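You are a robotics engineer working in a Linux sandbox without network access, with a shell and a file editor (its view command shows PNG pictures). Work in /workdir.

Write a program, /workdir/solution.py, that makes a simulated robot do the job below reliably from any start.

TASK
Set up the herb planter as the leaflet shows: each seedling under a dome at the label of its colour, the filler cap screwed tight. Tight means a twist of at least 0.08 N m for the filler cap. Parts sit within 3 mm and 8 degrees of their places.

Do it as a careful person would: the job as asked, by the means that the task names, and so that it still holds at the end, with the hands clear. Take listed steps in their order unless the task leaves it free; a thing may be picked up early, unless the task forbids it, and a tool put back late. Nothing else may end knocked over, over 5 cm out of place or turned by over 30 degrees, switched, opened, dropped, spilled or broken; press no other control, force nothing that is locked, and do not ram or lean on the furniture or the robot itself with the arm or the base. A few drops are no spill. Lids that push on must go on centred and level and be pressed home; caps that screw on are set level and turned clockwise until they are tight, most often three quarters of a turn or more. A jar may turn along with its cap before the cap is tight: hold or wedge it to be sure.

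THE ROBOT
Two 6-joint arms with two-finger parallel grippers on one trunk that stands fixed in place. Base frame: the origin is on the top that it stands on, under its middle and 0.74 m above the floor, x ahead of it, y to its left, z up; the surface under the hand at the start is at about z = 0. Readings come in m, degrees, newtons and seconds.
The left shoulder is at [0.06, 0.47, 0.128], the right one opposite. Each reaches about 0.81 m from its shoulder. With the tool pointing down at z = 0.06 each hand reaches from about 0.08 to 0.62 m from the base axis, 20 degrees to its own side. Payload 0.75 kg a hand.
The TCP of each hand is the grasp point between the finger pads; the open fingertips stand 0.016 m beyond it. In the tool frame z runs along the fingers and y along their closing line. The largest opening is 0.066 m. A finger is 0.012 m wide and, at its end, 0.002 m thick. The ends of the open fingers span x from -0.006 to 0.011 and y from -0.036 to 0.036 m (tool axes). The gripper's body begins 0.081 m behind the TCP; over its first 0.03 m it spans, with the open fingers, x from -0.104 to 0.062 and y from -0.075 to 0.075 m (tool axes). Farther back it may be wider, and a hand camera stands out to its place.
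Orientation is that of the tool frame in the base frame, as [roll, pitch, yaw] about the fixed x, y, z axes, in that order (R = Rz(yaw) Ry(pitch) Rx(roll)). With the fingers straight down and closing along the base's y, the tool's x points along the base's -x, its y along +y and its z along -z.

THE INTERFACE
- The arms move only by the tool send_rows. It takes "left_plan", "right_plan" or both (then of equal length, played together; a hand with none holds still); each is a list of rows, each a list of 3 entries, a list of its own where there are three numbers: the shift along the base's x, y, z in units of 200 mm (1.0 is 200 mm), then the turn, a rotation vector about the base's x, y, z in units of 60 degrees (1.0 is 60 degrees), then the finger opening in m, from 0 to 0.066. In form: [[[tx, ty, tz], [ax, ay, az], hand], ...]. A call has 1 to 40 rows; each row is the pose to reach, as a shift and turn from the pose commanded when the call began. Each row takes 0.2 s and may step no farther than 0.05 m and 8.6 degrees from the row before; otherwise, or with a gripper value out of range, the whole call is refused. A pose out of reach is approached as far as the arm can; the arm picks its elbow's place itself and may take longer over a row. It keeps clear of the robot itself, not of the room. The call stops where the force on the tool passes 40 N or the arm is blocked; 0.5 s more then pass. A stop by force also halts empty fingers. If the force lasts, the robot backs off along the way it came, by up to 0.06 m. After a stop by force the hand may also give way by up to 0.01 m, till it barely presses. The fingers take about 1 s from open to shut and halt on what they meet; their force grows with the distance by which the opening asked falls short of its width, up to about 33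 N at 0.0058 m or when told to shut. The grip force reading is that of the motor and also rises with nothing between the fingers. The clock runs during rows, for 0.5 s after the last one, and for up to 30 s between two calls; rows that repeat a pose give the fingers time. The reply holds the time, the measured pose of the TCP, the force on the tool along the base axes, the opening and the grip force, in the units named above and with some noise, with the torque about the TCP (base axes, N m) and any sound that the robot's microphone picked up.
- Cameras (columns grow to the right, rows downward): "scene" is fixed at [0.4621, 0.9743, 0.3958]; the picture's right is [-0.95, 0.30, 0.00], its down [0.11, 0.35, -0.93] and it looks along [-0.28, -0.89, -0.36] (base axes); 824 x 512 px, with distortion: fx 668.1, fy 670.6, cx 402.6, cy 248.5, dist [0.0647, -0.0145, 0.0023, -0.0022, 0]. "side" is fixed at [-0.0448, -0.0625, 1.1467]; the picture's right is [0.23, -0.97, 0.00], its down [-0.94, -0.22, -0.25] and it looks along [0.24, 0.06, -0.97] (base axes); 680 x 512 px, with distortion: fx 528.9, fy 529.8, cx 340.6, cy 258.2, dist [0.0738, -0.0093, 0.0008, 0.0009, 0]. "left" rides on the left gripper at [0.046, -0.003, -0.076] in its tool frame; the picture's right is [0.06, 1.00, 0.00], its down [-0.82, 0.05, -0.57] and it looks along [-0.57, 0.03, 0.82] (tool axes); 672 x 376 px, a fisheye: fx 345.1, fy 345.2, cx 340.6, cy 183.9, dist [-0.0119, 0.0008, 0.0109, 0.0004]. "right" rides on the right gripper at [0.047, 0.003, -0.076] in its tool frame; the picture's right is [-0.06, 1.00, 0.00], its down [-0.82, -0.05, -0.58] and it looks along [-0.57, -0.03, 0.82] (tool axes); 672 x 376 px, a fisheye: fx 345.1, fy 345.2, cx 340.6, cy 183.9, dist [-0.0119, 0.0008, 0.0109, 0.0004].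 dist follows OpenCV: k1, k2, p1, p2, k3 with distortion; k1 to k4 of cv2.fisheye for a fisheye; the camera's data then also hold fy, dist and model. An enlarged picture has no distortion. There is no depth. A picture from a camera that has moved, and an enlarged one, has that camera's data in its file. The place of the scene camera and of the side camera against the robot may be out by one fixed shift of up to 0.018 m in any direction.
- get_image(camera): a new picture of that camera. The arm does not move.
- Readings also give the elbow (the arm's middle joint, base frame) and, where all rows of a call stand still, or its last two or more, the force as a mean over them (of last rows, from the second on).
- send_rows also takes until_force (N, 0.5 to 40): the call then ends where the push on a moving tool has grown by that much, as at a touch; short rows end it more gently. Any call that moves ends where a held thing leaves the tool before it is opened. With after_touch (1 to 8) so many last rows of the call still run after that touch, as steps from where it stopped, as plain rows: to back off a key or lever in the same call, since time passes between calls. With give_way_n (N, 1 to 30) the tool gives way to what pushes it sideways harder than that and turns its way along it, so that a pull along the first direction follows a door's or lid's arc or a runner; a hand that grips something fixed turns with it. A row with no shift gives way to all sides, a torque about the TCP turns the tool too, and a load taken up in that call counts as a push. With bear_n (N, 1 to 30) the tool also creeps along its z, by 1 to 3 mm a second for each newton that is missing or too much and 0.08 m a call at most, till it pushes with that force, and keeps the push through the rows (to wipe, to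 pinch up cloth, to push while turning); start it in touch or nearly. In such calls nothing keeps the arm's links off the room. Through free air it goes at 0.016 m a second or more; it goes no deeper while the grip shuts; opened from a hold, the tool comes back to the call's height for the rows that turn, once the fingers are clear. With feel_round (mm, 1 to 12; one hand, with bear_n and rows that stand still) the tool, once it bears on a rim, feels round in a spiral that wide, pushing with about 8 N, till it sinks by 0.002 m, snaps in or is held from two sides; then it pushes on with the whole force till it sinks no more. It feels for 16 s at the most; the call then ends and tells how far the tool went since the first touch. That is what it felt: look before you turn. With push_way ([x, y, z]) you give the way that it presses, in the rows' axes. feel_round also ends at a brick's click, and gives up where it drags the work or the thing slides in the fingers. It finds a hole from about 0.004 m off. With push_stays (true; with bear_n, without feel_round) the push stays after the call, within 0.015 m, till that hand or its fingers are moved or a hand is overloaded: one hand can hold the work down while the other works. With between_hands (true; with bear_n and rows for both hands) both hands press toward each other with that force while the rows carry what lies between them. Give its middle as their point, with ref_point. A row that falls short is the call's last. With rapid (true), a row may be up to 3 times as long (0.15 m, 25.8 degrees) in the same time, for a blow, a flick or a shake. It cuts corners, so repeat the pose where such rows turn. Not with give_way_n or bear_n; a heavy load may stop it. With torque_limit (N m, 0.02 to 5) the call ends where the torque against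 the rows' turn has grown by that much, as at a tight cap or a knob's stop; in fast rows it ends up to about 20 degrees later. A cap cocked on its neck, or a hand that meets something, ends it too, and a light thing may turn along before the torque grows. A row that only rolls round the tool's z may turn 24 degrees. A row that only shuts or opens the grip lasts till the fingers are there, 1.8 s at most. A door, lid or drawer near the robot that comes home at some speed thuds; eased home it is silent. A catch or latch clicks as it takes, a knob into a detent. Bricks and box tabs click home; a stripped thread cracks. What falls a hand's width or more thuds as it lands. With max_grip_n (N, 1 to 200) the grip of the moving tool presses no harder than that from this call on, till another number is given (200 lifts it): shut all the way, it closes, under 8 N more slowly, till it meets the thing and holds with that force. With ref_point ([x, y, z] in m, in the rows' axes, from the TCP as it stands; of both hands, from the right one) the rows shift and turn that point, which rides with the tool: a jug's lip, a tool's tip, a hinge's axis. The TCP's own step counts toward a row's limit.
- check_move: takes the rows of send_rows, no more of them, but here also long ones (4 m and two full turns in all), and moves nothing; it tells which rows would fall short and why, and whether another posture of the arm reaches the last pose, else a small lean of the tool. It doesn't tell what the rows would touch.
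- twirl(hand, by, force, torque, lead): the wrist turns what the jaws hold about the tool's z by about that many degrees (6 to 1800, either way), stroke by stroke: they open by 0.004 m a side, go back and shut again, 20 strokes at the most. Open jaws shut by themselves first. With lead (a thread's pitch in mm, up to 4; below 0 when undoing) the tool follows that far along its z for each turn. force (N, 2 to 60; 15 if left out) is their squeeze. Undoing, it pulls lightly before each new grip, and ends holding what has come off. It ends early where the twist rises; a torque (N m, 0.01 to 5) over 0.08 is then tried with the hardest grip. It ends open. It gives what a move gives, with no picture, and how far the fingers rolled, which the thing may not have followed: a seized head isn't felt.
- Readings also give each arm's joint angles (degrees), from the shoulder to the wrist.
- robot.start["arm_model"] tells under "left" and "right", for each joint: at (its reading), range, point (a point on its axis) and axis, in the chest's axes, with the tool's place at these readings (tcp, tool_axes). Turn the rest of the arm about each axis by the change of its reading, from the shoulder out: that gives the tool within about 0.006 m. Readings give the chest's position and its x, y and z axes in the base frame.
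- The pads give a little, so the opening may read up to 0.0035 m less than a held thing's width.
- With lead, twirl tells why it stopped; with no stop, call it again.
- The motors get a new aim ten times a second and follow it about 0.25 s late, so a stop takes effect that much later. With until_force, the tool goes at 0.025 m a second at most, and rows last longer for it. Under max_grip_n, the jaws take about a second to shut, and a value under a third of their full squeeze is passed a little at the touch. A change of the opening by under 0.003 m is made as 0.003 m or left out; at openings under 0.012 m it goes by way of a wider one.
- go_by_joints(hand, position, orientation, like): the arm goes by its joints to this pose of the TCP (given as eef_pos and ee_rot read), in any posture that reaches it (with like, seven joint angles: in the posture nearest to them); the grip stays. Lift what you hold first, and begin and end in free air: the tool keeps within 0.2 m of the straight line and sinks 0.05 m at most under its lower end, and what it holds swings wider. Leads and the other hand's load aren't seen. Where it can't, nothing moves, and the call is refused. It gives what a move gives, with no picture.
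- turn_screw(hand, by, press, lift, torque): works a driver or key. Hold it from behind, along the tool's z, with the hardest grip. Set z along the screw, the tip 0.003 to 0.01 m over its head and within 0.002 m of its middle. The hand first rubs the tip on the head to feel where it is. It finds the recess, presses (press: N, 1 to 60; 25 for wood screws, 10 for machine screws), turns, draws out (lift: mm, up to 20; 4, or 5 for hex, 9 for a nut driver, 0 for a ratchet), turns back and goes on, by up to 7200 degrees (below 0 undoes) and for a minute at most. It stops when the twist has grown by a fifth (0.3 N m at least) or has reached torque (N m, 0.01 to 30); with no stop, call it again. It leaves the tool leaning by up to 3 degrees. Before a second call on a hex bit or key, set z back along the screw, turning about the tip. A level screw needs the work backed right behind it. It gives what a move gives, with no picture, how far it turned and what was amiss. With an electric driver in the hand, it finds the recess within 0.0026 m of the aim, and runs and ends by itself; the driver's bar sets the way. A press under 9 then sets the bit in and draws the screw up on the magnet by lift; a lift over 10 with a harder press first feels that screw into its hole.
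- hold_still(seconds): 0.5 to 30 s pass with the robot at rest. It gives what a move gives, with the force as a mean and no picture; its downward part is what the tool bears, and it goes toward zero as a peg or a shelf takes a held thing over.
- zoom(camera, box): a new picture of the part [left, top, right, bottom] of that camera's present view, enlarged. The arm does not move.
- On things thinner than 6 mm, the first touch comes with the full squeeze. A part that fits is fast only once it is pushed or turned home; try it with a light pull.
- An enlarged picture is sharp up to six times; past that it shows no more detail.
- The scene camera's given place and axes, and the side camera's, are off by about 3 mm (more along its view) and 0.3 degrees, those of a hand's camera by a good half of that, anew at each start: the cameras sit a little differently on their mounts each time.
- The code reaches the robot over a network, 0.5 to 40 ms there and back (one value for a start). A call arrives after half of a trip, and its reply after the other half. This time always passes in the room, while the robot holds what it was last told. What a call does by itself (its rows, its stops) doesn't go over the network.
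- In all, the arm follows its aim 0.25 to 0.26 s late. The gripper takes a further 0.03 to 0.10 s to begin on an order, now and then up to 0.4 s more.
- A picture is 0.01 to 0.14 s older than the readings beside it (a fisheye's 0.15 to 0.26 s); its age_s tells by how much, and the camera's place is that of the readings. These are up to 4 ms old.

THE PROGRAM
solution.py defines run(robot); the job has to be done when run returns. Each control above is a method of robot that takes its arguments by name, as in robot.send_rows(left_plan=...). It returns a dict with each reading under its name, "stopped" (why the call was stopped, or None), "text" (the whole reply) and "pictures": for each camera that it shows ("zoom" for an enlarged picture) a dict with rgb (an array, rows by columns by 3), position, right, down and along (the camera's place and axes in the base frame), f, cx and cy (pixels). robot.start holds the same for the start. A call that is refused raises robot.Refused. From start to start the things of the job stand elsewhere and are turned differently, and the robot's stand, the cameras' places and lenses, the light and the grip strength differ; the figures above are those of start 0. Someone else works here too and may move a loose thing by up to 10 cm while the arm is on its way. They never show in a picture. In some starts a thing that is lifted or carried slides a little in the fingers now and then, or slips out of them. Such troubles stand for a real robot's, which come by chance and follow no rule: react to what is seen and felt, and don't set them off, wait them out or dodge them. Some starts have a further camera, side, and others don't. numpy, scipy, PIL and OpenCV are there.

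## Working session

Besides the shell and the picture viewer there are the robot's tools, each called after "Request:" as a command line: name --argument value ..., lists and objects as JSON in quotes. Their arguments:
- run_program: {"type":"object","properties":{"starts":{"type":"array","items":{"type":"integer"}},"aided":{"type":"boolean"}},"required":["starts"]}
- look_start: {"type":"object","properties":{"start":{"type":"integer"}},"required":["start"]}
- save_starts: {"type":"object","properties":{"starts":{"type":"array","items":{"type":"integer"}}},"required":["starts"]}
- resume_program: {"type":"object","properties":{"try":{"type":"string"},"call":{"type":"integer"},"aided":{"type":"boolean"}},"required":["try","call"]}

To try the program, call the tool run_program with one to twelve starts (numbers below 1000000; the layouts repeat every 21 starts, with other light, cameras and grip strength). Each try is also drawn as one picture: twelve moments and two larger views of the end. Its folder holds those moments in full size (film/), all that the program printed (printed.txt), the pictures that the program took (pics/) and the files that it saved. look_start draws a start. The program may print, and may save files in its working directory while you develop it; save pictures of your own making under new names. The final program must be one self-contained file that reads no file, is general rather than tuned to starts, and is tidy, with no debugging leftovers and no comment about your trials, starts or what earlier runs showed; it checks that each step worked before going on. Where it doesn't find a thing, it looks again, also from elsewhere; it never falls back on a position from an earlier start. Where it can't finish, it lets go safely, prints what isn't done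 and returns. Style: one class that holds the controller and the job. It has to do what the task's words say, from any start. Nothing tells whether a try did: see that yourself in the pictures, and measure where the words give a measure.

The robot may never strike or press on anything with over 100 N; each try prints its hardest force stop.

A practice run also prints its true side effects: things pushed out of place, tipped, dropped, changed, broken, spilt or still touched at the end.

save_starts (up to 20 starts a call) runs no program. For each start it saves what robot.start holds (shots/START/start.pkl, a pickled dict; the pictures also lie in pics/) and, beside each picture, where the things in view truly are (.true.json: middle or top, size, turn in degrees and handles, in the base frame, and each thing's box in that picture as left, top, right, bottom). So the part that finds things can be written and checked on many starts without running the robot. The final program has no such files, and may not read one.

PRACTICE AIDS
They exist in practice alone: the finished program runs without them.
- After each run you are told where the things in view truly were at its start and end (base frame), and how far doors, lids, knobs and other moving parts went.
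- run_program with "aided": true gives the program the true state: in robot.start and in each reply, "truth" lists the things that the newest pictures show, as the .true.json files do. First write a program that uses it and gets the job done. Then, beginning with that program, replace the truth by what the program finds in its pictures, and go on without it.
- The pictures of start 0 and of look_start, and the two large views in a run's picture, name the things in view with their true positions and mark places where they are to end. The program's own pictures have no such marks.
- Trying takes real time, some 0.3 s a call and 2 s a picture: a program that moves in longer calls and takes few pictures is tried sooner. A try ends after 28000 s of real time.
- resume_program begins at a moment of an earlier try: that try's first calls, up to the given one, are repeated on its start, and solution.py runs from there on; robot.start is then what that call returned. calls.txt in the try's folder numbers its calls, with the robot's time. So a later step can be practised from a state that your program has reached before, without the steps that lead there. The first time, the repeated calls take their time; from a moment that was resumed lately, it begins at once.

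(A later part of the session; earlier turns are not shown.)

```bash
cd /workdir; cat src/a_geom.py src/b_parts.py
```

```text
"""Sets up the herb planter, guided by the two hand cameras."""
import cv2
import numpy as np
from scipy.spatial import ConvexHull
from scipy.spatial.transform import Rotation

MM = 1e-3
DEG = np.pi / 180
UP = np.array([0.0, 0.0, 1.0])


# ------------------------------------------------------------------ geometry

def unit(v):
    v = np.asarray(v, float)
    return v / (np.linalg.norm(v, axis=-1, keepdims=True) + 1e-12)


def skew(w):
    return np.array([[0, -w[2], w[1]], [w[2], 0, -w[0]], [-w[1], w[0], 0]], float)


def rot(w):
    """Rotation matrix of a rotation vector."""
    angle = np.sqrt(w[0] ** 2 + w[1] ** 2 + w[2] ** 2)
    if angle < 1e-12:
        return np.eye(3)
    k = skew(w) / angle
    return np.eye(3) + np.sin(angle) * k + (1 - np.cos(angle)) * k @ k


def rotvec(R):
    return Rotation.from_matrix(R).as_rotvec()


def frame(p=(0, 0, 0), R=None, yaw=0.0):
    T = np.eye(4)
    T[:3, :3] = rot(UP * yaw) if R is None else R
    T[:3, 3] = p
    return T


def inv(T):
    return frame(-T[:3, :3].T @ T[:3, 3], T[:3, :3].T)


def apply(T, points):
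    return np.asarray(points, float) @ T[:3, :3].T + T[:3, 3]


def step(d):
    """Frame of a small motion (shift, rotation vector)."""
    return frame(d[:3], rot(d[3:]))


def motion(A, B):
    """The small motion, in A's axes, that takes frame A to frame B."""
    D = inv(A) @ B
    return np.r_[D[:3, 3], rotvec(D[:3, :3])]


def adjoint(T):
    """Maps a small motion of frame T from its own axes to those of its parent."""
    R = T[:3, :3]
    return np.block([[R, skew(T[:3, 3]) @ R], [np.zeros((3, 3)), R]])


def moved(T, shift):
    return frame(T[:3, 3] + shift, T[:3, :3])


def heading(T):
    return np.arctan2(T[1, 0], T[0, 0])


def tilt(T):
    return np.arccos(np.clip(T[2, 2], -1, 1))


def wrap(angle, period=2 * np.pi):
    return (angle + period / 2) % period - period / 2


def tool_axes(yaw, lean=0.0):
    """Fingers down, the camera looking along yaw, the fingertips leaning that way by lean."""
    return rot(UP * yaw) @ rot([0, -lean, 0]) @ np.diag([-1.0, 1.0, -1.0])


def spread(shift, turn):
    """Covariance of a pose from its standard deviations in mm and degrees."""
    return np.diag(np.r_[np.broadcast_to(shift, 3) * MM, np.broadcast_to(turn, 3) * DEG] ** 2)


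# ------------------------------------------------------------------ cameras

def project(lens, points):
    """Pixels of points given in the camera's axes."""
    x, y, z = points[..., 0], points[..., 1], points[..., 2]
    if lens.get("model") == "fisheye":
        r = np.hypot(x, y) + 1e-12
        a = np.arctan2(r, z)
        k, a2 = lens["dist"], np.minimum(a, 1.3) ** 2
        s = a * (1 + a2 * (k[0] + a2 * (k[1] + a2 * (k[2] + a2 * k[3])))) / r
        x, y = x * s, y * s
    else:
        z = np.maximum(z, 1e-3)
        x, y = x / z, y / z
        if lens.get("model") == "radial":
            k1, k2, p1, p2, k3 = lens["dist"]
            r2 = np.minimum(x * x + y * y, 1.0)
            s = 1 + r2 * (k1 + r2 * (k2 + r2 * k3))
            x, y = (x * s + 2 * p1 * x * y + p2 * (r2 + 2 * x * x),
                    y * s + 2 * p2 * x * y + p1 * (r2 + 2 * y * y))
    return np.stack([lens["f"] * x + lens["cx"], lens.get("fy", lens["f"]) * y + lens["cy"]], -1)


def rays(lens, pixels):
    """Unit directions, in the camera's axes, of pixels."""
    pixels = np.asarray(pixels, float)
    scale = np.array([lens["f"], lens.get("fy", lens["f"])])
    xy = (pixels - [lens["cx"], lens["cy"]]) / scale
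    for _ in range(5):
        r = np.linalg.norm(xy, axis=-1, keepdims=True) + 1e-12
        if lens.get("model") == "fisheye":
            d = np.concatenate([xy / r * np.sin(r), np.cos(r)], -1)
        else:
            d = unit(np.concatenate([xy, np.ones_like(r)], -1))
        xy = xy + (pixels - project(lens, d)) / scale
    return d


def camera_frame(picture):
    axes = np.array([picture["right"], picture["down"], picture["along"]], float).T
    return frame(picture["position"], Rotation.from_matrix(axes).as_matrix())


# ------------------------------------------------------------------ the parts' shapes (mm)

# Colour as log red/green and log blue/green (mean, mean, spread, spread), then its range of brightness.
COLOURS = {
    "none": (9, 9, 1, 1, 0, 0),
    "mirror": (0, 0, 9, 9, 0, 255),
    "table": (-0.13, -0.38, 0.06, 0.11, 20, 255),
    "white": (0.04, -0.12, 0.07, 0.11, 70, 255),
    "wood": (0.24, -0.62, 0.11, 0.2, 30, 255),
    "black": (0.0, -0.06, 0.07, 0.11, 0, 105),
    "blue": (-0.8, 0.55, 0.55, 0.3, 20, 255),
    "red": (1.25, -0.2, 0.5, 0.35, 25, 255),
    "cork": (0.35, -0.45, 0.16, 0.2, 40, 255),
    "soil": (0.33, -0.25, 0.16, 0.18, 12, 135),
    "green": (-0.85, -0.7, 0.36, 0.35, 22, 255),
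    "purple": (0.42, 0.5, 0.28, 0.33, 18, 255),
    "yellow": (0.22, -1.6, 0.16, 0.55, 30, 255),
    "glass": (-0.15, -0.2, 0.08, 0.08, 35, 255),
}
COLOUR_ID = {name: k for k, name in enumerate(COLOURS)}
HERBS = ("green", "purple", "yellow")
TABLE = np.array([(-0.06, -0.66), (0.72, 0.65)])  # the corners of the ground that is searched (m)
HOLES = ((-85, -12), (0, -12), (85, -12))
STEM_HOLE, NECK, SOCKET = (124, 39), (-126, 41), (0, 44)


def solid(points, colour, hides_own=True):
    """A convex piece, as planes; it hides what lies behind it and is an obstacle."""
    points = np.asarray(points, float) * MM
    planes = np.unique(ConvexHull(points).equations.round(6), axis=0)
    middle = (points.min(0) + points.max(0)) / 2
    return dict(planes=planes, colour=colour, hides_own=hides_own, middle=middle, points=points,
                radius=np.linalg.norm(points - middle, axis=1).max())


def block(x, y, z, colour, hides_own=True):
    return solid([(a, b, c) for a in x for b in y for c in z], colour, hides_own)


def drum(profile, colour, at=(0, 0), hides_own=True):
    turn = np.arange(16) * np.pi / 8
    return solid([(at[0] + r * np.cos(a), at[1] + r * np.sin(a), z) for r, z in profile for a in turn],
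                 colour, hides_own)


def edge(points, tangent, face_a, face_b, spacing, rounding=0.0, crease=False):
    """Samples of an edge between two faces, each given as (normal, colour, width). The tangent runs with
    face a on its left. A crease shows by shading alone, face a being the brighter."""
    n = len(points)
    return dict(P=np.asarray(points, float) * MM, D=np.broadcast_to(unit(tangent), (n, 3)),
                A=np.broadcast_to(unit(face_a[0]), (n, 3)), B=np.broadcast_to(unit(face_b[0]), (n, 3)),
                a=np.full(n, COLOUR_ID[face_a[1]]), b=np.full(n, COLOUR_ID[face_b[1]]),
                width_a=np.full(n, face_a[2] * MM), width_b=np.full(n, face_b[2] * MM),
                spacing=np.full(n, spacing * MM), rounding=np.full(n, rounding * MM), crease=np.full(n, crease))


def line(start, end, face_a, face_b, spacing=1.5, rounding=0.0, crease=False):
    start, end = np.array(start, float), np.array(end, float)
    length, tangent, trim = np.linalg.norm(end - start), unit(end - start), 1.0 + rounding
    along = np.linspace(trim, length - trim, max(2, int((length - 2 * trim) / spacing + 1.37)))
    return edge(start + along[:, None] * tangent, tangent, face_a, face_b, spacing, rounding, crease)


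def sides(x, y):
    """Start, end and outward normal of a rectangle's sides, anticlockwise."""
    corners = np.array([(x[0], y[0], 0), (x[1], y[0], 0), (x[1], y[1], 0), (x[0], y[1], 0)], float)
    return [(p, q, unit(np.cross(q - p, UP))) for p, q in zip(corners, np.roll(corners, -1, 0))]


def box_edges(x, y, z, colour, crease=False, **options):
    edges, height = [], z[1] - z[0]
    for p, q, out in sides(x, y):
        top, bottom = UP * z[1], UP * z[0]
        edges += [line(p + top, q + top, (UP, colour, 50), (out, colour, height), crease=crease, **options),
                  line(p + bottom, q + bottom, (out, colour, height), (-UP, colour, 50), **options),
                  line(p + bottom, p + top, (np.cross(out, UP), colour, 50), (out, colour, 50), **options)]
    return edges


def mouth_edges(x, y, z, colour, **options):
    """The edges of a rectangular opening in a top face."""
    return [line(q + UP * z, p + UP * z, (UP, colour, 50), (-out, colour, 50), crease=True, **options)
            for p, q, out in sides(x, y)]


def lathe(profile, at=(0, 0), spacing=1.5, skip=(), creases=()):
    """Edges and flanks of a turned shape. Its profile (r, z, colour of the stretch that follows, and any
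    rounding) runs up the outside and down the inside; skip and creases are indices of its points."""
    at = np.array([at[0], at[1], 0.0])
    stretch = [np.subtract(q[:2], p[:2]) for p, q in zip(profile, profile[1:])]
    edges, flanks = [], []
    for k, (r, z, colour, *rounding) in enumerate(profile[:-1]):
        r1, z1 = profile[k + 1][:2]
        if z1 > z + 1 and colour != "none":
            flanks.append(dict(at=at * MM, ends=np.array([[r, z], [r1, z1]]) * MM, colour=COLOUR_ID[colour],
                               spacing=spacing * MM))
        if k == 0 or k in skip:
            continue
        turn = np.linspace(0, 2 * np.pi, int(2 * np.pi * r / spacing), endpoint=False)
        out = np.stack([np.cos(turn), np.sin(turn), 0 * turn], 1)
        after, before = [(out * stretch[j][1] - UP * stretch[j][0], profile[j][2], np.linalg.norm(stretch[j]))
                         for j in (k, k - 1)]
        way, faces = (1, (after, before)) if stretch[k][1] > -1 else (-1, (before, after))
        edges.append(edge(at + out * r + UP * z, way * np.cross(UP, out), *faces, spacing, sum(rounding), k in creases))
    return edges, flanks


def skin(piece, spacing):
    """Points all over a solid's surface."""
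    low, high = piece["points"].min(0), piece["points"].max(0)
    axes = [np.linspace(a, b, int((b - a) / (spacing * MM) + 1.9)) for a, b in zip(low, high)]
    grid = np.stack(np.meshgrid(*axes), -1).reshape(-1, 3)
    heights = grid @ piece["planes"][:, :3].T + piece["planes"][:, 3]
    height, face = heights.max(1), heights.argmax(1)
    points = (grid - piece["planes"][face, :3] * height[:, None])[np.abs(height) < 0.5 * spacing * MM]
    inside = (points @ piece["planes"][:, :3].T + piece["planes"][:, 3]).max(1) < 0.3 * MM
    return np.vstack([piece["points"], points[inside]])


def shape(solids, edges=(), turned=(), spacing=14):
    edges = list(edges) + [e for ring, _ in turned for e in ring]
    for piece in solids:
        piece["skin"] = skin(piece, spacing)
    points = np.vstack([piece["skin"] for piece in solids])
    points = points[np.unique((points / (0.25 * spacing * MM)).round(), axis=0, return_index=True)[1]]
    low, high = points.min(0), points.max(0)
    return dict(solids=solids, flanks=[f for _, flanks in turned for f in flanks], points=points, low=low, high=high,
                colours={name for name, k in COLOUR_ID.items() if any((e["a"] == k).any() for e in edges)},
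                corners=points[ConvexHull(points).vertices], middle=(low + high) / 2,
                radius=np.linalg.norm(points - (low + high) / 2, axis=1).max(),
                edges={key: np.concatenate([e[key] for e in edges]) for key in edges[0]} if edges else None)


def tank_shape():
    solids = [block((-150, 150), y, (0, 70), "white") for y in ((-65, -61), (61, 65))]
    solids += [block(x, (-65, 65), (0, 70), "white") for x in ((-150, -146), (146, 150))]
    solids.append(block((-150, 150), (-65, 65), (0, 4), "white"))
    edges = []
    for p, q, out in sides((-150, 150), (-65, 65)):
        p, q = p + unit(q - p) * 7, q - unit(q - p) * 7
        edges += [line(p + 70 * UP, q + 70 * UP, (UP, "white", 50), (out, "white", 70), 3.0, 2.0),
                  line(p, q, (out, "mirror", 70), (-UP, "mirror", 50), 3.0, 4.4)]
    return shape(solids, edges, spacing=30)


def sleeve_shape():
    profile = [(16, 4, "none"), (16, 34, "mirror"), (12.8, 34, "mirror"), (12.8, 4, "none")]
    return shape([drum([(16, 4), (16, 34)], "white")], [], [lathe(profile, spacing=1.0, skip=(1,), creases=(2,))])


def deck_shape(labels=()):
    board, socket = ((-150, 150), (-65, 65), (6.4, 14)), ((-17, 17), (31, 57), (14, 42))
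    solids = [block(*board, "wood", hides_own=False), block(*socket, "white"),
              drum([(12.4, 14), (12.4, 24)], "white", NECK)]
    edges = box_edges(*board, "wood", crease=True, spacing=2.5, rounding=0.8) + box_edges(*socket, "white", rounding=0.9)
    edges += mouth_edges((-10.2, 10.2), (37.8, 50.2), 40.5, "white")
    for (x, _), herb in zip(HOLES, labels):
        edges += [line(p + 14.2 * UP, q + 14.2 * UP, (UP, herb, 15), (UP, "wood", 15), spacing=2.0)
                  for p, q, _ in sides((x - 26, x + 26), (-61, -46))]
    turned = [lathe([(40, 14, "wood"), (23.4, 14, "wood", 1.0), (23.4, 6.4, "wood"), (40, 6.4, "none")], at, 2.0)
              for at in HOLES]
    turned.append(lathe([(20, 14, "wood"), (5.5, 14, "wood", 1.0), (5.5, 6, "none")], STEM_HOLE, 1.0, creases=(1,)))
    turned.append(lathe([(12.4, 14, "white"), (12.4, 24.2, "white", 1.2), (8.7, 24.2, "white"), (8.7, 14, "none")],
                        NECK, 1.0, creases=(2,)))
    return shape(solids, edges, turned)


def float_shape():
    profile = [(0, 0, "cork"), (11.8, 0, "cork", 1.0), (11.8, 18, "cork", 0.8), (3.9, 18, "red"), (3.9, 84.5, "red"),
               (2, 89, "red"), (0, 89, "none")]
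    return shape([drum([(12, 0), (12, 18)], "cork"), drum([(4, 18), (4, 84.5), (2, 89)], "red")], [],
                 [lathe(profile, spacing=1.0, skip=(4,))])


def cap_shape():
    profile = [(0, 0, "blue"), (16.6, 0, "blue"), (16.6, 16, "blue", 1.6), (0, 16, "none")]
    return shape([drum([(16.8, 0), (16.8, 16)], "blue")], [], [lathe(profile, spacing=1.0)])


def cup_shape():
    profile = [(0, 0), (17.5, 0), (23, 36), (28.9, 36), (28.9, 39), (25.7, 39), (25.7, 45.5), (23.7, 48), (21, 48), (21, 30)]
    solids = [drum(profile[a:b], "black") for a, b in ((1, 3), (3, 5), (5, 8))]
    return shape(solids, [], [lathe([(r, z, "black") for r, z in profile], skip=(6,), creases=(8,))])


def seedling_shape(herb):
    solids = [drum([(13.4, 0), (19.1, 39.7), (19.1, 53)], "soil"), drum([(4, 53), (15, 64), (15, 73), (6, 79)], "none")]
    profile = [(0, 0, "soil"), (13.4, 0, "soil"), (19.1, 39.7, herb), (19.1, 53, "soil"), (0, 53, "none")]
    return shape(solids, [], [lathe(profile, spacing=1.0)])


def dome_shape():
    glass = [(28.7, 0), (28.7, 40.5), (26.5, 49), (20, 55), (7, 56.5)]
    knob = [(0, 56.5, "white"), (7, 56.5, "white"), (7, 69, "white", 1.7), (0, 69, "none")]
    return shape([drum(glass, "glass", hides_own=False), drum([(7, 56.5), (7, 69)], "white")], [],
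                 [lathe([(r, z, "mirror") for r, z in [(0, 0)] + glass]), lathe(knob, spacing=0.8)])


def post_shape():
    x, y = (-10, 10), (-6, 6)
    return shape([block(x, y, (0, 160), "mirror")], box_edges(x, y, (1.5, 158.5), "mirror"))


def hood_shape():
    boxes = [(((-17, 17), (-13, 13), (0, 30)), 1.1), (((-12, 12), (-40, -13), (0.4, 13.7)), 1.7),
             (((-115, 115), (-72, -40), (0.4, 18)), 3.9)]
    return shape([block(*size, "white") for size, _ in boxes],
                 [e for size, rounding in boxes for e in box_edges(*size, "white", rounding=rounding)])


def holder_shape(size, colour):
    return shape([block(*size, colour)], box_edges(*size, colour, spacing=2.0, rounding=1.2))


def leaflet_shape():
    corners = np.array([(-212, 0, 0), (212, 0, 0), (212, 170, 243), (-212, 170, 243)], float)
    front = np.cross(corners[1] - corners[0], corners[3] - corners[0])
    edges = [line(p, q, (front, "white", 50), (-front + np.cross(q - p, front) / 400, "white", 1), 4.0)
             for p, q in zip(corners[[3, 0, 1]], corners[:3])]
    return shape([solid([*corners, (-212, 170, 0), (212, 170, 0)], "white")], edges, spacing=40)


def finger_shape(side):
    """One finger, its inner tip edge in the plane y = 0 of the tool."""
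    sections = (((-2, 9), (0, 2), 17), ((-9, 14), (1, 11), -5), ((-19, 22), (3, 23), -34), ((-22, 32), (5, 33), -55),
                ((-22, 32), (6, 33), -80))
    hull = [(x, side * y, z) for xs, ys, z in sections for x in xs for y in ys]
    return shape([solid(hull, "black", hides_own=False)], spacing=16)


def tips_shape():
    """The outline of the open fingertips as the hand's own camera sees it."""
    corners = np.array([(13, 44, -5), (8.7, 34, 17), (8.7, 33, 17), (-1.5, 33, 17), (-8.1, 34.5, -5)])
    ends = [(corners[k], corners[k + 1]) for k in (0, 2, 3)]
    ends += [(q * [1, -1, 1], p * [1, -1, 1]) for p, q in ends]
    return shape([block((-20, 20), (-20, 20), (-120, -100), "black")],
                 [line(p, q, (-UP, "black", 500), (UP, "black", 500), 1.2) for p, q in ends])


SHAPES = {"tank": tank_shape(), "sleeve": sleeve_shape(), "deck": deck_shape(), "float": float_shape(),
          "cap": cap_shape(), "cup": cup_shape(), "dome": dome_shape(), "post": post_shape(), "hood": hood_shape(),
          "stand": holder_shape(((-35, 35), (-35, 35), (0, 28)), "wood"),
          "tray": holder_shape(((-110, 110), (-25, 25), (0, 24)), "black"),
          "leaflet": leaflet_shape(), **{herb: seedling_shape(herb) for herb in HERBS}}
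FINGERS, TIPS = [finger_shape(1), finger_shape(-1)], tips_shape()
PALM = shape([block((-24, 32), (-75, 75), (-112, -81), "black"), block((32, 65), (-23, 23), (-150, -66), "black"),
              block((-104, -24), (-26, 26), (-150, -90), "black"), block((-38, 38), (-38, 38), (-225, -112), "black")],
             spacing=22)
LINK = shape([block((-20, 320), (-40, 40), (-35, 35), "black")], spacing=45)
ARM_BASE = shape([drum([(108, 0), (108, 10)], "black"), drum([(70, 10), (70, 80)], "black"),
                  drum([(50, 80), (50, 190)], "black"), block((-190, -50), (-50, 50), (0, 70), "black")], spacing=40)
MAST = shape([drum([(48, 0), (48, 45)], "black"), drum([(36, 45), (36, 95)], "black"),
              solid([(x + dx, y, z) for x, z in ((0, 90), (-200, 700)) for dx in (-22, 22) for y in (-22, 22)], "black")],
             spacing=40)
```

```bash
cd /workdir; cat src/c_vision.py src/d_arm.py
```

```text
# ------------------------------------------------------------------ seeing

TABLE_RGB = np.array([96.6, 110.0, 75.2])
COLOUR_TABLE = np.array(list(COLOURS.values()), np.float32)
MIRROR = COLOUR_ID["mirror"]


def table_gain(rgb):
    """The gain for each channel that gives the table its nominal colour, or None without enough table."""
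    pixels = cv2.blur(rgb, (5, 5))[::4, ::4].reshape(-1, 3).astype(float)
    red, blue = np.log((pixels[:, [0, 2]] + 2) / (pixels[:, [1]] + 2)).T
    table = (red < 0.02) & (red > -0.3) & (blue > -0.6) & (red + blue < -0.4) & (pixels[:, 1] > 45)
    return TABLE_RGB / np.median(pixels[table], axis=0) if table.mean() > 0.08 else None


def likeness(rgb, colour):
    """How well pixels match a colour (0 to 1); colour is an id, or ids that broadcast against them."""
    red, blue, red_spread, blue_spread, dark, bright = np.moveaxis(COLOUR_TABLE[colour], -1, 0)
    log, level = np.log(rgb + 4), np.maximum(np.maximum(rgb[..., 0], rgb[..., 1]), rgb[..., 2])
    grain = (2.5 / (level + 4)) ** 2
    d = ((log[..., 0] - log[..., 1] - red) ** 2 / (red_spread ** 2 + grain)
         + (log[..., 2] - log[..., 1] - blue) ** 2 / (blue_spread ** 2 + grain))
    not_darker = np.clip((level - dark) / (0.3 * dark + 1) + 0.5 + (dark == 0), 0, 1)
    not_brighter = np.clip((bright - level) / (0.4 * bright + 1) + 0.5 + 9 * (bright > 250), 0, 1)
    return not_darker * not_brighter / (1 + (d / 2) ** 2)


def colour_map(view, colour):
    if colour not in view["maps"]:
        view["maps"][colour] = likeness(cv2.GaussianBlur(view["rgb"], (0, 0), 0.8), colour).astype(np.float32)
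    return view["maps"][colour]


def sample(image, pixels):
    pixels = pixels.astype(np.float32)
    return cv2.remap(image, pixels[..., 0], pixels[..., 1], cv2.INTER_LINEAR, borderMode=cv2.BORDER_REPLICATE)


def entry(piece, eye, points, margin):
    """Where the lines from eye through points enter a solid (1 at the point itself, inf for a miss)."""
    normals, offsets = piece["planes"][:, :3], piece["planes"][:, 3]
    height = normals @ eye + offsets - margin
    rate = (points - eye) @ normals.T
    t = -height / np.where(np.abs(rate) < 1e-12, 1e-12, rate)
    enter, leave = np.where(rate < 0, t, 0).max(1), np.where(rate >= 0, t, np.inf).min(1)
    return np.where(enter < leave, enter, np.inf)


def contour(model, eye, focal):
    """The edge samples that face the eye: the sharp corner's points, the points that show, tangents, the colours
    on their left and right, and the length that each stands for (less where another edge is close)."""
    e = model["edges"]
    distance = np.linalg.norm(eye - e["P"], axis=1)
    seen_a, seen_b = [((eye - e["P"]) * e[normal]).sum(1) * e[width] * focal / distance ** 2
                      for normal, width in (("A", "width_a"), ("B", "width_b"))]
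    convex = (np.cross(e["A"], e["B"]) * e["D"]).sum(1) > -1e-6
    a_only, b_only = convex & (seen_a > 0.3) & (seen_b <= 0.3), convex & (seen_b > 0.3) & (seen_a <= 0.3)
    both = (seen_a > 1) & (seen_b > 1) & ((e["a"] != e["b"]) | e["crease"])
    left = np.where(b_only, e["b"], e["a"])
    keep = (a_only | b_only | both) & (left > 0)
    e = {key: values[keep] for key, values in e.items()}
    seen_a, seen_b, b_only, both, left = [values[keep] for values in (seen_a, seen_b, b_only, both, left)]
    narrowest = np.where(both, np.minimum(seen_a, seen_b), np.maximum(seen_a, seen_b))
    length = e["spacing"] * np.where((narrowest < 3) & (left != COLOUR_ID["black"]), 0.2, 1.0)
    length *= np.where(both & (e["rounding"] > 0), 0.4, 1.0)
    tangent = np.where(b_only[:, None], -e["D"], e["D"])
    bulge = np.where(both[:, None], unit(e["A"] + e["B"]), unit(np.cross(tangent, eye - e["P"])))
    corner = (e["A"] + e["B"]) / (1 + (e["A"] * e["B"]).sum(1, keepdims=True))
    out = [(e["P"], e["P"] + e["rounding"][:, None] * (bulge - corner), tangent, left,
            np.where(both | e["crease"] & (e["rounding"] == 0), e["b"], 0), length)]
    for flank in model["flanks"]:
        (r0, z0), (r1, z1) = flank["ends"]
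        slope, (x, y, z) = (r1 - r0) / (z1 - z0), eye - flank["at"]
        cosine = (r0 + slope * (z - z0)) / (np.hypot(x, y) + 1e-9)
        n = int(np.hypot(r1 - r0, z1 - z0) / flank["spacing"] + 0.63) + 1
        for side in (1, -1) if abs(cosine) < 0.97 else ():
            angle = np.arctan2(y, x) + side * np.arccos(cosine)
            ends = flank["at"] + np.outer([r0, r1], [np.cos(angle), np.sin(angle), 0]) + np.outer([z0, z1], UP)
            points = ends[0] + np.outer((np.arange(n) + 0.5) / n, ends[1] - ends[0])
            out.append((points, points, np.tile(side * unit(ends[1] - ends[0]), (n, 1)), np.full(n, flank["colour"]),
                        np.zeros(n, int), np.full(n, flank["spacing"])))
    return [np.concatenate(part) for part in zip(*out)]


def visible_edges(view, model, pose, others):
    """The model's edge samples that show in a view. pose and the others' poses are in the camera's axes."""
    eye, lens = inv(pose)[:3, 3], view["lens"]
    samples = contour(model, eye, lens["f"] / view["blur"])
    X = apply(pose, samples[1])
    uv = project(lens, X)
    keep = (X[:, 2] > 0.02) & (uv > 4).all(1) & (uv < np.array(view["rgb"].shape[1::-1]) - 5).all(1)
    corner, P, D, inner, outer, spacing, X, uv = [values[keep] for values in (*samples, X, uv)]
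    distance = np.linalg.norm(X, axis=1)
    beside = corner + unit(np.cross(D, eye - P)) * (distance * 2.0 / lens["f"])[:, None]
    keep = np.ones(len(P), bool)
    for piece in model["solids"]:
        if piece["hides_own"]:
            keep &= entry(piece, eye, corner, -0.5 * MM) > 1 - 2.5 * MM / distance
    hidden = spacing[~keep].sum()
    behind, behind_colour = np.full(len(P), np.inf), np.zeros(len(P), int)
    for other, other_pose in [(model, pose)] + others:
        into = inv(other_pose) @ pose
        start, ends = apply(into, eye), apply(into, beside)
        sight = unit(ends - start)
        for piece in other["solids"]:
            to_piece = piece["middle"] - start
            miss = to_piece @ to_piece - np.maximum(sight @ to_piece, 0) ** 2
            near = np.flatnonzero(keep & (miss < (piece["radius"] + 3 * MM) ** 2))
            if not len(near) or (other is model and not piece["hides_own"]):
                continue
            t = entry(piece, start, ends[near], 0.0)
            closer = t < behind[near]
            behind[near[closer]], behind_colour[near[closer]] = t[closer], COLOUR_ID[piece["colour"]]
            if other_pose is not pose and piece["colour"] != "glass":
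                keep[near] &= entry(piece, start, apply(into, P[near]), 1.0 * MM) > 1 - 4 * MM / distance[near]
    keep &= (outer > 0) | (behind_colour != inner)
    along = (project(lens, apply(pose, P + D * 1e-4)) - uv) / 1e-4
    normal = unit(along)[:, ::-1] * [-1, 1]
    weight = np.minimum(np.linalg.norm(along, axis=1) * spacing / (4 * view["blur"]), 1.0)
    return dict(P=P[keep], normal=normal[keep], inner=inner[keep], outer=outer[keep], weight=weight[keep],
                shown=spacing[keep].sum() / (samples[5].sum() - hidden + 1e-9))


def linearise(lens, pose, P):
    """Pixels of a model's points and their change with a small motion of the model."""
    X = apply(pose, P)
    uv = project(lens, X)
    by_shift = np.stack([(project(lens, X + pose[:3, k] * 1e-5) - uv) / 1e-5 for k in range(3)], -1)
    return uv, np.concatenate([by_shift, np.cross(P[:, None, :], by_shift)], -1)


def outline_score(view, at, normal, inner, gap):
    """For each row of pixels in at, how well the edge samples there part their colours from the rest."""
    score = 0
    for colour in np.unique(inner):
        k = inner == colour
        image = view["rgb"] if colour == MIRROR else colour_map(view, colour)
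        contrast = sample(image, at[:, k] - normal[k] * gap) - sample(image, at[:, k] + normal[k] * gap)
        score = score + (np.minimum(np.abs(contrast).sum(-1) / 40, 1) if colour == MIRROR else contrast).sum(1)
    return score


def rough_fit(view, edges, pose, cov):
    """The motion within cov that best lays the edges on their colours, by a search that narrows."""
    rng = np.random.default_rng(0)
    outline = np.flatnonzero(edges["inner"] != edges["outer"])
    if len(outline) < 8:
        return np.zeros(6)
    pick = rng.choice(outline, 100, p=edges["weight"][outline] / edges["weight"][outline].sum())
    uv, J = linearise(view["lens"], pose, edges["P"][pick])
    values, axes = np.linalg.eigh(cov)
    root = axes * np.sqrt(np.maximum(values, 0))
    J = J @ root
    reach, size = np.sqrt((J ** 2).sum((1, 2)).mean()), np.sqrt(uv.var(0).sum())
    best, scale = np.zeros(6), 1.2
    while reach * scale > 1.5 * view["blur"]:
        draws = best + rng.standard_normal((int(np.clip(60 * reach * scale, 300, 1500)), 6)) * scale
        draws[0] = best
        at = uv + (draws @ J.reshape(-1, 6).T).reshape(len(draws), -1, 2)
        gap = np.clip(reach * scale / 4, 1.5, max(1.5, size / 5))
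        score = outline_score(view, at, edges["normal"][pick], edges["inner"][pick], gap) - 0.5 * (draws ** 2).sum(1)
        best, scale = draws[score.argmax()], scale * 0.55
    return root @ best


def match_edges(view, edges, uv, reach):
    """For each sample, the offset along its normal of the best edge of its colours, and that edge's quality."""
    offsets = np.arange(-np.ceil(reach) - 3, np.ceil(reach) + 3.1, 0.5)
    normal = edges["normal"]
    at = uv[:, None] + normal[:, None] * offsets[None, :, None]
    along = (normal[:, ::-1] * [1, -1])[:, None]
    rgb = (sample(view["rgb"], at) + sample(view["rgb"], at + along) + sample(view["rgb"], at - along)) / 3
    inner, outer = likeness(rgb, edges["inner"][:, None]), likeness(rgb, edges["outer"][:, None])
    change = np.linalg.norm(rgb[:, 4:] - rgb[:, :-4], axis=-1)[:, 3:-3]
    gate = np.maximum(inner[:, :-10] - inner[:, 10:], 0)
    gate *= np.where(edges["outer"][:, None] > 0, outer[:, 10:], 1)
    darker = 1 - rgb[:, 10:].sum(-1) / (rgb[:, :-10].sum(-1) + 1)
    gate = np.where((edges["outer"] == edges["inner"])[:, None], inner[:, :-10] * np.clip(4 * darker, 0, 1), gate)
    gate = np.where((edges["inner"] == MIRROR)[:, None], 1.0, gate)
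    offsets = offsets[5:-5]
    peak = np.zeros_like(change, bool)
    peak[:, 1:-1] = (change[:, 1:-1] >= change[:, :-2]) & (change[:, 1:-1] > change[:, 2:])
    quality = peak * np.minimum(change / 18, 1) * np.minimum(gate * 2, 1)
    k = np.clip((quality * change ** 0.3 * np.exp(-0.5 * (offsets / reach) ** 2)).argmax(1), 1, len(offsets) - 2)
    n = np.arange(len(k))
    before, top, after = change[n, k - 1], change[n, k], change[n, k + 1]
    fine = np.clip(0.25 * (after - before) / np.maximum(2 * top - before - after, 1e-6), -0.5, 0.5)
    return offsets[k] + fine, quality[n, k]


def fit(view, model, pose, cov, others=()):
    """Fits a model, expected at pose within cov, to a view. Returns the fitted motion, the picture's
    information about it (matrix and vector), the share of its edges that were found and their length."""
    others, d = list(others), np.zeros(6)
    edges = visible_edges(view, model, pose, others)
    if edges["weight"].sum() < 4:
        return None
    d = rough_fit(view, edges, pose, cov)
    prior = np.linalg.inv(cov + spread(0.01, 0.01))
    blur = view["blur"]
    for reach in (6 * blur, 3 * blur, 1.8 * blur):
        edges = visible_edges(view, model, pose @ step(d), others)
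        if edges["weight"].sum() < 4:
            return None
        uv, J = linearise(view["lens"], pose @ step(d), edges["P"])
        offset, quality = match_edges(view, edges, uv, reach)
        J = np.einsum("ni,nij->nj", edges["normal"], J)
        target = offset + J @ d
        for width in np.array([0.8, 0.6, 0.45, 0.4, 0.4]) * reach:
            w = edges["weight"] * quality / (1 + ((target - J @ d) / width) ** 2) ** 2 / (0.5 * blur) ** 2
            info, vector = (J.T * w) @ J, (J.T * w) @ target
            d = np.linalg.solve(info + prior, vector)
    found = edges["weight"] * (quality > 0.25) * (np.abs(target - J @ d) < 1.2 * blur)
    return dict(d=d, info=info, vector=vector, share=found.sum() / edges["weight"].sum(), length=found.sum(),
                pose=pose @ step(d), shown=edges["shown"], edges=edges, residual=target - J @ d, quality=quality)


# ------------------------------------------------------------------ the arms

HANDS = ("left", "right")
OTHER = dict(zip(HANDS, HANDS[::-1]))
SIDE = dict(left=1, right=-1)
UPPER_ARM, FOREARM, HAND_LENGTH, ELBOW_SET = 0.30594, 0.3, 0.1998, 11.31 * DEG
FLANGE = frame([HAND_LENGTH, 0, 0], [[0, 0, 1], [0, 1, 0], [-1, 0, 0]])
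JOINT_LOW = np.array([-150, -95, 27, -100, 14, -169]) * DEG
JOINT_HIGH = np.array([150, 66, 168, 100, 121, 169]) * DEG
# How far each joint's reading may be from the truth: a fixed part, a part that grows with its load, and its play.
JOINT_ERROR = np.array([1.5, 1.5, 1.5, 4, 4, 4, 0.01, 0.3, 0.3, 0.3, 0.3, 0.01, 0.04, 0.05, 0.05, 0.08, 0.08, 0.08]) * DEG
# How far each joint's command is ahead of it when it has turned down, and up.
LAG = np.array([[-0.15, -1.45, -0.95, -0.15, -0.1, -0.2], [0.1, 0.6, -0.15, 0.15, 0.45, 0.2]]) * DEG
SWING = np.array([0.5, 0.4, 0.35, 0.15, 0.2, 0.1])  # about how far the hand goes for a radian of each joint
RELAY_COST = 1.5
WIDE_OPEN = 0.066
SIGHT = 20 * DEG  # from the fingers' direction to the middle of what the hand's camera sees past them


def joint(axis, angle, ahead=0.0):
    """Frames that stand ahead along x and are turned about one axis."""
    T = np.tile(frame([ahead, 0, 0]), np.shape(angle) + (1, 1))
    i, j = (axis + 1) % 3, (axis + 2) % 3
    T[..., i, i] = T[..., j, j] = np.cos(angle)
    T[..., j, i], T[..., i, j] = np.sin(angle), -np.sin(angle)
    return T


def links(q):
    """The frames after each joint and that of the tool, from the shoulder, for one posture or an array."""
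    q = np.moveaxis(q, -1, 0)
    frames = [joint(2, q[0])]
    for turn in (joint(1, q[1] + ELBOW_SET - np.pi / 2), joint(1, q[2] - ELBOW_SET, UPPER_ARM), joint(0, q[3], FOREARM),
                 joint(1, q[4]), joint(0, q[5]), FLANGE):
        frames.append(frames[-1] @ turn)
    return frames


def forward(q):
    """The tool's frame, and its motion (in its own axes) for each joint's turn."""
    *frames, T = links(q)
    axes = np.array([F[:3, k] for F, k in zip(frames, (2, 1, 1, 0, 1, 0))])
    arms = T[:3, 3] - np.array(frames)[:, :3, 3]
    return T, np.hstack([np.cross(axes, arms) @ T[:3, :3], axes @ T[:3, :3]]).T


def inverse(T):
    """The joint angles, elbow up, for one tool frame or an array; out of reach the elbow is straight."""
    x, y, z = np.moveaxis(T[..., :3, 3] - HAND_LENGTH * T[..., :3, 2], -1, 0)
    waist, r = np.arctan2(y, x), np.hypot(x, y)
    bend = np.arccos(np.clip((r * r + z * z - UPPER_ARM ** 2 - FOREARM ** 2) / (2 * UPPER_ARM * FOREARM), -1, 1))
    upper = np.arctan2(r, z) - np.arctan2(FOREARM * np.sin(bend), UPPER_ARM + FOREARM * np.cos(bend))
    forearm = (joint(2, waist) @ joint(1, upper + bend - np.pi / 2))[..., :3, :3]
    M = np.swapaxes(forearm, -1, -2) @ T[..., :3, :3] @ FLANGE[:3, :3].T
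    return np.stack([waist, upper - ELBOW_SET, bend + ELBOW_SET, np.arctan2(M[..., 1, 0], -M[..., 2, 0]),
                     np.arccos(np.clip(M[..., 0, 0], -1, 1)), np.arctan2(M[..., 0, 1], M[..., 0, 2])], -1)


def strain(q):
    """A cost that grows as a joint nears the end of its range, and is infinite past it."""
    room = np.minimum(q - JOINT_LOW, JOINT_HIGH - q) / (np.array([10, 10, 22, 20, 10, 12]) * DEG)
    return np.where(room > 0, np.maximum(1 - room, 0) ** 2, np.inf).sum(-1)


def leverage(q):
    """Each joint's load from the weight of the hand, as a lever in units of 0.3 m."""
    T, J = forward(q)
    return T[2, :3] @ (J[:3] + np.cross(J[3:].T, [0, 0, -0.13]).T) / 0.3


def raised(q, height, radius):
    """The posture with the hand turned as in q, its wrist at least that high and at most that far out."""
    T = links(q)[-1]
    wrist = T[:3, 3] - HAND_LENGTH * T[:3, 2]
    z, r = max(wrist[2], height), np.hypot(*wrist[:2])
    radius = min(r, radius, np.sqrt(max(0.58 ** 2 - z * z, 0.04)))
    return np.clip(inverse(moved(T, np.r_[wrist[:2] * radius / r, z] - wrist)), JOINT_LOW, JOINT_HIGH)


def finger_frames(opening):
    return [(finger, frame([0, side * opening / 2, 0])) for finger, side in zip(FINGERS, (1, -1))]


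def hand_points(opening):
    return np.vstack([PALM["points"]] + [apply(T, finger["points"]) for finger, T in finger_frames(opening)])


def carried(frames, points):
    """Points that ride on each of an array of frames."""
    return np.swapaxes(frames[..., :3, :3] @ points.T + frames[..., :3, 3:], -1, -2)


def clearance(points, obstacles, enough=0.04):
    """For each row of points, the least distance to the obstacles (shape, frame) and the walls, up to enough."""
    flat = points.reshape(-1, 3)
    distance = np.minimum(np.minimum(flat[:, 1] + 0.71, 0.74 - flat[:, 0]), enough)
    low, high = flat.min(0) - enough, flat.max(0) + enough
    for model, T in obstacles:
        extent = apply(T, model["corners"])
        lowest, highest = extent.min(0), extent.max(0)
        if (lowest > high).any() or (highest < low).any():
            continue
        near = np.flatnonzero(flat[:, 2] < highest[2] + enough)
        near = near[((flat[near] > lowest - enough) & (flat[near] < highest + enough)).all(1)]
        local = apply(inv(T), flat[near])
        for piece in model["solids"] if len(near) else ():
            height = (local @ piece["planes"][:, :3].T + piece["planes"][:, 3]).max(1)
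            distance[near] = np.minimum(distance[near], height)
    return distance.reshape(points.shape[:-1]).min(-1)


def crowding(points, obstacles, least, plenty):
    """A cost for each row of points that grows from plenty of room and is infinite under the least."""
    room = np.minimum(clearance(points, obstacles), points[..., 2].min(-1))
    return np.where(room < least, np.inf, np.maximum(1 - room / plenty, 0) ** 2)


def eased(steps):
    """The shares of a way, starting and ending gently, with none longer than one in that many steps."""
    t = np.linspace(0, 1, int(1.5 * steps) + 2)[1:]
    return t * t * (3 - 2 * t)


def read_frame(reading, hand):
    return frame(reading[hand + "_eef_pos"],
                 Rotation.from_euler("xyz", reading[hand + "_ee_rot"], degrees=True).as_matrix())
```

```bash
cd /workdir; cat src/e_ways.py; cat dev.py build.py
```

```text
# ------------------------------------------------------------------ how each part is found and handled

# The colour that gives a thing away, that patch's height and width (mm), and the share of its edges that must show.
CUES = {"deck": ("wood", 14, 90, 0.62), "tank": ("white", 35, 100, 0.62), "hood": ("white", 18, 30, 0.62),
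        "stand": ("wood", 28, 60, 0.7), "tray": ("black", 24, 50, 0.6), "cap": ("blue", 14, 30, 0.65),
        "float": ("red", 55, 8, 0.65), "cup": ("black", 40, 50, 0.55), "dome": ("white", 66, 14, 0.65),
        "post": ("mirror", 80, 20, 0.55), "sleeve": ("white", 34, 30, 0.55), "leaflet": ("white", 0, 100, 0.4),
        **{herb: (herb, 46, 12, 0.5) for herb in HERBS}}
# How many turns about its own z leave a thing the same; round things count as 24.
SYMMETRY = {"deck": 1, "hood": 1, "leaflet": 1, "tank": 2, "tray": 2, "post": 2, "stand": 4}


LOOSE = ("stand", "hood", "tray", "cap", "float", *HERBS, *(f"{kind} {k}" for kind in ("cup", "dome") for k in (1, 2, 3)))
NUDGE, SLIP = spread((6, 6, 2), (2, 2, 4)), spread((3, 3, 4), (6, 6, 2))


def handling(kind, floor, width, force, entry, rise, slack, at=(0, 0)):
    """How a part is gripped and fitted. floor is the lowest that the fingers go on it; it meets its seat entry
    above home, where it may be slack off the middle, and is free at rise (all mm)."""
    count = SYMMETRY.get(kind, 24)
    grips = []
    for yaw in (0, np.pi) if count == 1 else (0,):
        for lean in np.arange(-60, 61, 7.5) * DEG:
            axes = tool_axes(yaw, lean)
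            touch = axes @ [3.5 + np.clip(lean / (8 * DEG), -2, 2), 0, 17]
            lowest = (FINGERS[0]["points"] @ axes[2]).min() / MM
            grips.append(frame(np.array([at[0] - touch[0], at[1] - touch[1], floor - lowest]) * MM, axes))
    return dict(grips=np.array(grips), turns=joint(2, np.arange(count) * 2 * np.pi / count), width=width * MM,
                opening=min(WIDE_OPEN, (width + 22) * MM), force=force, entry=entry * MM, rise=rise * MM,
                slack=slack * MM, point=np.array([*at, floor + 5]) * MM, hover=SHAPES[kind]["high"][2] + (22 - floor) * MM)


HANDLING = {"float": handling("float", 69, 7.8, 25, 30, 82, 1.2),
            "deck": handling("deck", 18, 26, 200, 23, 45, 1.5, SOCKET),
            "cap": handling("cap", 3, 33.2, 20, 8, 30, 1.2),
            "cup": handling("cup", 40.3, 51.4, 20, 10, 50, 2.0),
            "dome": handling("dome", 58.5, 14, 20, 9, 55, 1.5),
            "post": handling("post", 132, 12, 200, 28, 45, 1.2),
            "hood": handling("hood", 15.5, 26, 200, 26, 42, 1.2),
            **{herb: handling(herb, 46, 38.2, 15, 10, 58, 2.0) for herb in HERBS}}


def seat(at, height):
    return frame(np.array([*at, height]) * MM)


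def hull_mask(view, things):
    """The pixels that things (shape, pose in the camera's axes) cover."""
    mask = np.zeros(view["rgb"].shape[:2], np.uint8)
    for model, pose in things:
        for piece in model["solids"]:
            points = apply(pose, piece["skin"])
            points = points[points[:, 2] > 0.01]
            if len(points) > 2:
                cv2.fillConvexPoly(mask, cv2.convexHull(project(view["lens"], points).astype(np.int32)), 1)
    return cv2.dilate(mask, np.ones((7, 7), np.uint8)) > 0


def on_level(view, eye, pixels, height):
    """Where the rays of pixels, from a camera at frame eye, meet a level plane."""
    way = rays(view["lens"], pixels) @ eye[:3, :3].T
    return eye[:3, 3] + way * (eye[2, 3] - height) / np.maximum(-way[..., 2:], 1e-3)


def cue_spots(view, eye, kind, known):
    """Places on the table where a patch of a thing's colour shows that the known things do not explain."""
    colour, height, width, _ = CUES[kind]
    rows, columns = view["rgb"].shape[:2]
    grid = on_level(view, eye, np.stack(np.meshgrid(np.arange(2, columns, 4), np.arange(2, rows, 4)), -1), height * MM)
    inside = ((grid[..., :2] > TABLE[0]) & (grid[..., :2] < TABLE[1])).all(-1)
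    inside &= np.linalg.norm(grid - eye[:3, 3], axis=-1) < 0.62
    patch = colour_map(view, COLOUR_ID[colour]) * ~hull_mask(view, known)
    patch *= cv2.resize(inside.astype(np.float32), (columns, rows))
    size = 0.3 * width * MM * view["lens"]["f"] / (1.15 * (eye[2, 3] - height * MM))
    heat = cv2.GaussianBlur(patch, (0, 0), size) - 0.5 * cv2.GaussianBlur(patch, (0, 0), 3 * size)
    for _ in range(6 if width < 20 else 4):
        _, peak, _, pixel = cv2.minMaxLoc(heat)
        if peak < 0.15:
            return
        cv2.circle(heat, pixel, int(4 * size + 6), 0, -1)
        yield on_level(view, eye, pixel, height * MM)


def sweep(view, eye, model, poses, reach):
    """Shifts each of a model's poses over the table to where its outline fits best; the best come first."""
    stride = max(3 * MM, reach / 12)
    line_up = np.arange(-reach, reach + 1e-6, stride)
    shifts = np.stack(np.meshgrid(line_up, line_up, 0), -1).reshape(-1, 3)
    rng, lens, found = np.random.default_rng(0), view["lens"], []
    for T in poses:
        pose = inv(eye) @ T
        _, P, D, inner, outer, length = contour(model, inv(pose)[:3, 3], lens["f"])
        length = length * (inner != outer)
        pick = rng.choice(len(P), 70, p=length / length.sum())
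        X = apply(pose, P[pick])
        normal = unit(project(lens, apply(pose, P[pick] + D[pick] * 1e-4)) - project(lens, X))[:, ::-1] * [-1, 1]
        gap = max(1.5, 0.8 * stride * lens["f"] / np.linalg.norm(X.mean(0)))
        score = outline_score(view, project(lens, X + (shifts @ eye[:3, :3])[:, None]), normal, inner[pick], gap)
        found.append((score.max() / len(pick), moved(T, shifts[score.argmax()])))
    return sorted(found, key=lambda entry: -entry[0])


def band_colour(view, pose):
    """Which herb's colour the band of a seedling at this pose has."""
    eye = inv(pose)[:3, 3]
    angles = np.arctan2(eye[1], eye[0]) + np.linspace(-0.9, 0.9, 15)
    band = np.stack([19.1 * np.cos(angles), 19.1 * np.sin(angles), np.full(15, 46.0)], 1) * MM
    pixels = project(view["lens"], apply(pose, band))[None]
    votes = [sample(colour_map(view, COLOUR_ID[herb]), pixels).mean() for herb in HERBS]
    return HERBS[np.argmax(votes)] if max(votes) > 0.35 else None




# ================================================================== development wrapper (not in the final program)
import pickle, time, traceback, os
np.set_printoptions(precision=2, suppress=True, linewidth=220, floatmode='fixed', sign=' ')
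KIND={'planter tank':'tank','planter deck':'deck','level float':'float','planting cup':'cup','basil seedling':'green','shiso seedling':'purple','chive seedling':'yellow','seedling dome':'dome','lamp post':'post','lamp hood':'hood','filler cap':'cap','post holder':'stand','seedling holder':'tray'}
def truthT(t):
    T=frame([t['centre'][0],t['centre'][1],t['foot_top_z'][0]],yaw=t['yaw']*DEG)
    return T@frame([0,.0295,0]) if t['name']=='lamp hood' else T
class Dev(Planter):
    def __init__(s,robot):
        s.n=0; s.t0=time.time(); s.f=open('dev.txt','w'); s.logf=open('log.pkl','wb'); s.truth=robot.start.get('truth') or []; s.time=0; s.im=None
        s.truth0=list(s.truth); os.makedirs('v',exist_ok=True); s.keep('start',{},robot.start); super().__init__(robot)
    def keep(s,control,args,r):
        pickle.dump(dict(r,control=control,args=args,n=s.n,pictures={c:dict(p) for c,p in r.get('pictures',{}).items()}),s.logf); s.logf.flush()
    def note(s,*a):
        print('%4d %5.0f %5.0f'%(s.n,s.time,time.time()-s.t0),*[('%.4f'%x if isinstance(x,float) else x) for x in a],file=s.f,flush=True)
    def call(s,control,**a):
        s.n+=1; r=super().call(control,**a); s.keep(control,a,r); s.time=r.get('t',s.time)
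        if 'truth' in r: s.truth=r['truth']
        if r.get('stopped') or 'sound' in r['text'] or 'heard' in r['text']: s.note('REPLY',r.get('stopped'),[l for l in r['text'].split('\n') if not l.startswith(('left_','right_','chest','t:'))])
        return r
    def flush_view(s):
        if s.im is not None: cv2.imwrite(s.im[0],s.im[1],[cv2.IMWRITE_JPEG_QUALITY,88])
        s.im=None
    def look(s,hand,*a,**k):
        s.flush_view(); v=super().look(hand,*a,**k); sc=2 if v['blur']==1 else 1
        s.im=['v/%04d.jpg'%s.n,cv2.resize(np.clip(v['rgb'][...,::-1]*1.2,0,255).astype(np.uint8),None,fx=sc,fy=sc,interpolation=cv2.INTER_CUBIC),sc]
        cv2.putText(s.im[1],'%d %s'%(s.n,hand),(5,20),0,.7,(0,255,255),2); s.note('look',hand,'zoom' if sc==1 else '','tcp',s.place(hand)[:3,3]*1e3); return v
    def measure(s,view,name,leeway):
        r=super().measure(view,name,leeway); s.fits.append(r); return r
    fits=[]
    def true_error(s,name):
        """estimate minus truth, both relative to the tank"""
        kind=s.nodes[name]['kind']; T=s.place(name); c=[t for t in s.truth if KIND.get(t['name'])==kind]
        if not c: return ''
        mid=apply(T,SHAPES[kind]['middle']); t=min(c,key=lambda t:np.linalg.norm(mid-t['centre'])); e=(mid-t['centre'])/MM
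        return 'err %s tilt %.1f/%s'%(e,tilt(T)/DEG,t['tilt'])+(' yaw %.1f'%(wrap(heading(T)-t['yaw']*DEG,2*np.pi/SYMMETRY[kind])/DEG) if kind in SYMMETRY else '')
    def track(s,view,name,leeway=None):
        s.fits=[]; ok=super().track(view,name,leeway); rs=[r for r in s.fits if r]
        if rs:
            r=rs[-1] if len(rs)>1 and rs[-1]['share']>rs[0]['share']+.08 else rs[0]; sc=s.im[2] if s.im else 1
            for u,q,e in zip(project(view['lens'],apply(r['pose'],r['edges']['P'])),r['quality'],r['residual']) if s.im else ():
                cv2.circle(s.im[1],tuple(int(x) for x in np.round(((u+.5)*sc-.5)*8)),7,(0,255,0) if q>.25 and abs(e)<1.2*view['blur'] else (0,0,255) if q>.25 else (255,0,255),-1,shift=3)
            s.note('   ',name.ljust(7),ok,'sh %.2f len %3d shown %.2f chi %4.1f'%(r['share'],r['length'],r['shown'],r['surprise']),'d',r['d'][:3]/MM,r['d'][3:]/DEG,s.true_error(name))
        return ok
    def steer(s,hand,goal,free=True,**k):
        m=super().steer(hand,goal,free,**k); s.note('steer',hand,'free' if free else 'touch','miss',m/MM,'rot',motion(s.place(hand),goal)[3:]/DEG,'z %.1f'%(goal[2,3]/MM),'lag',(s.arms[hand]['aim']-s.arms[hand]['q'])/DEG); return m
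    def travel(s,hand,goal):
        super().travel(hand,goal); s.note('travel',hand,'miss',(goal-s.arms[hand]['q'])/DEG,'lag',(s.arms[hand]['aim']-s.arms[hand]['q'])/DEG)
    def grip(s,hand,opening,**k):
        super().grip(hand,opening,**k); s.note('grip',hand,float(opening),'width %.1f'%(s.arms[hand]['width']/MM))
    def doubt(s,a,b):
        d=super().doubt(a,b); s.note('doubt',a,b,'%.2f'%(d/MM)); return d
    def plan(s,name,goal):
        w=super().plan(name,goal); s.note('PLAN',name,w['hand'],'lean',(w['grip']%17-8)*7.5,'cost %.1f'%w['cost'],None if w['spot'] is None else w['spot'][:2,3]); return w
    def state(s):
        for h,a in s.arms.items(): s.note(h,'offsets',a['error'][:6]/DEG,'base',(s.place(h+' base')[:3,3]-a['shoulder'][:3,3])/MM,'mount',motion(a['mount'],s.nodes[h+' camera']['pose'])[:3]/MM)
        for name in s.things():
            s.note('  =',name.ljust(7),s.nodes[name]['parent'].ljust(7),s.nodes[name]['pose'][:3,3]/MM,'yaw %.1f'%(heading(s.nodes[name]['pose'])/DEG),s.true_error(name) if name not in('leaflet','sleeve') else '')
    def save(s,tag):
        keep={k:v for k,v in s.__dict__.items() if k not in('robot','f','logf','im','fits','t0')}
        keep['nodes']={k:dict(v,shape=None) for k,v in s.nodes.items()}; keep['fixtures']=None
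        pickle.dump(keep,open('state_%04d.pkl'%s.n,'wb')); s.note('STATE',tag,s.n)
    def fill_from_truth(s):
        for t in s.truth0:
            kind=KIND.get(t['name'])
            if not kind: continue
            T=truthT(t)
            if any(np.linalg.norm(s.place(n)[:2,3]-T[:2,3])<.025 for n in s.things(kind)): continue
            names=[n for n in (*LOOSE,'deck','tank','post') if n.split()[0]==kind]; name=([n for n in names if n not in s.things()] or names)[0]
            s.note('FROM TRUTH',name); print('FROM TRUTH',name); s.add(name,'table',T,spread((5,5,.3),(.2,.2,1 if kind in SYMMETRY else .01)),kind)
        s.labels=s.labels or list(HERBS)
    def run(s):
        try:
            s.survey(); s.truth=s.truth0; s.state(); s.fill_from_truth(); s.save('survey')
            for name,parent,home in s.steps():
                for k in range(2):
                    try:
                        s.install(name,parent,home); s.note('DONE',name,motion(home,s.nodes[name]['pose'])[:3]/MM,[t for t in s.truth if KIND.get(t['name'])==s.nodes[name]['kind']])
                        if name=='cap': s.screw_cap()
                        s.save(name); break
                    except RuntimeError as e:
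                        s.note('TROUBLE',name,e); print(s.n,'TROUBLE',name,e); s.recover()
                        if any(a['holds'] for a in s.arms.values()): return
                else: return
            s.park('left'); s.park('right')
        except Exception:
            s.note(traceback.format_exc()); print(traceback.format_exc()[-600:])
        finally:
            s.flush_view(); s.state(); print('calls',s.n,'real %.0f'%(time.time()-s.t0))
def run(robot):
    Dev(robot).run()
import sys,glob
s=''.join(open(f).read() for f in sorted(glob.glob('/workdir/src/[a-z]_*.py')))
if 'dev' in sys.argv: s+=open('/workdir/dev.py').read()
open('/workdir/solution.py','w').write(s); compile(s,'solution.py','exec'); print(len(s.split('\n')),'lines')
```

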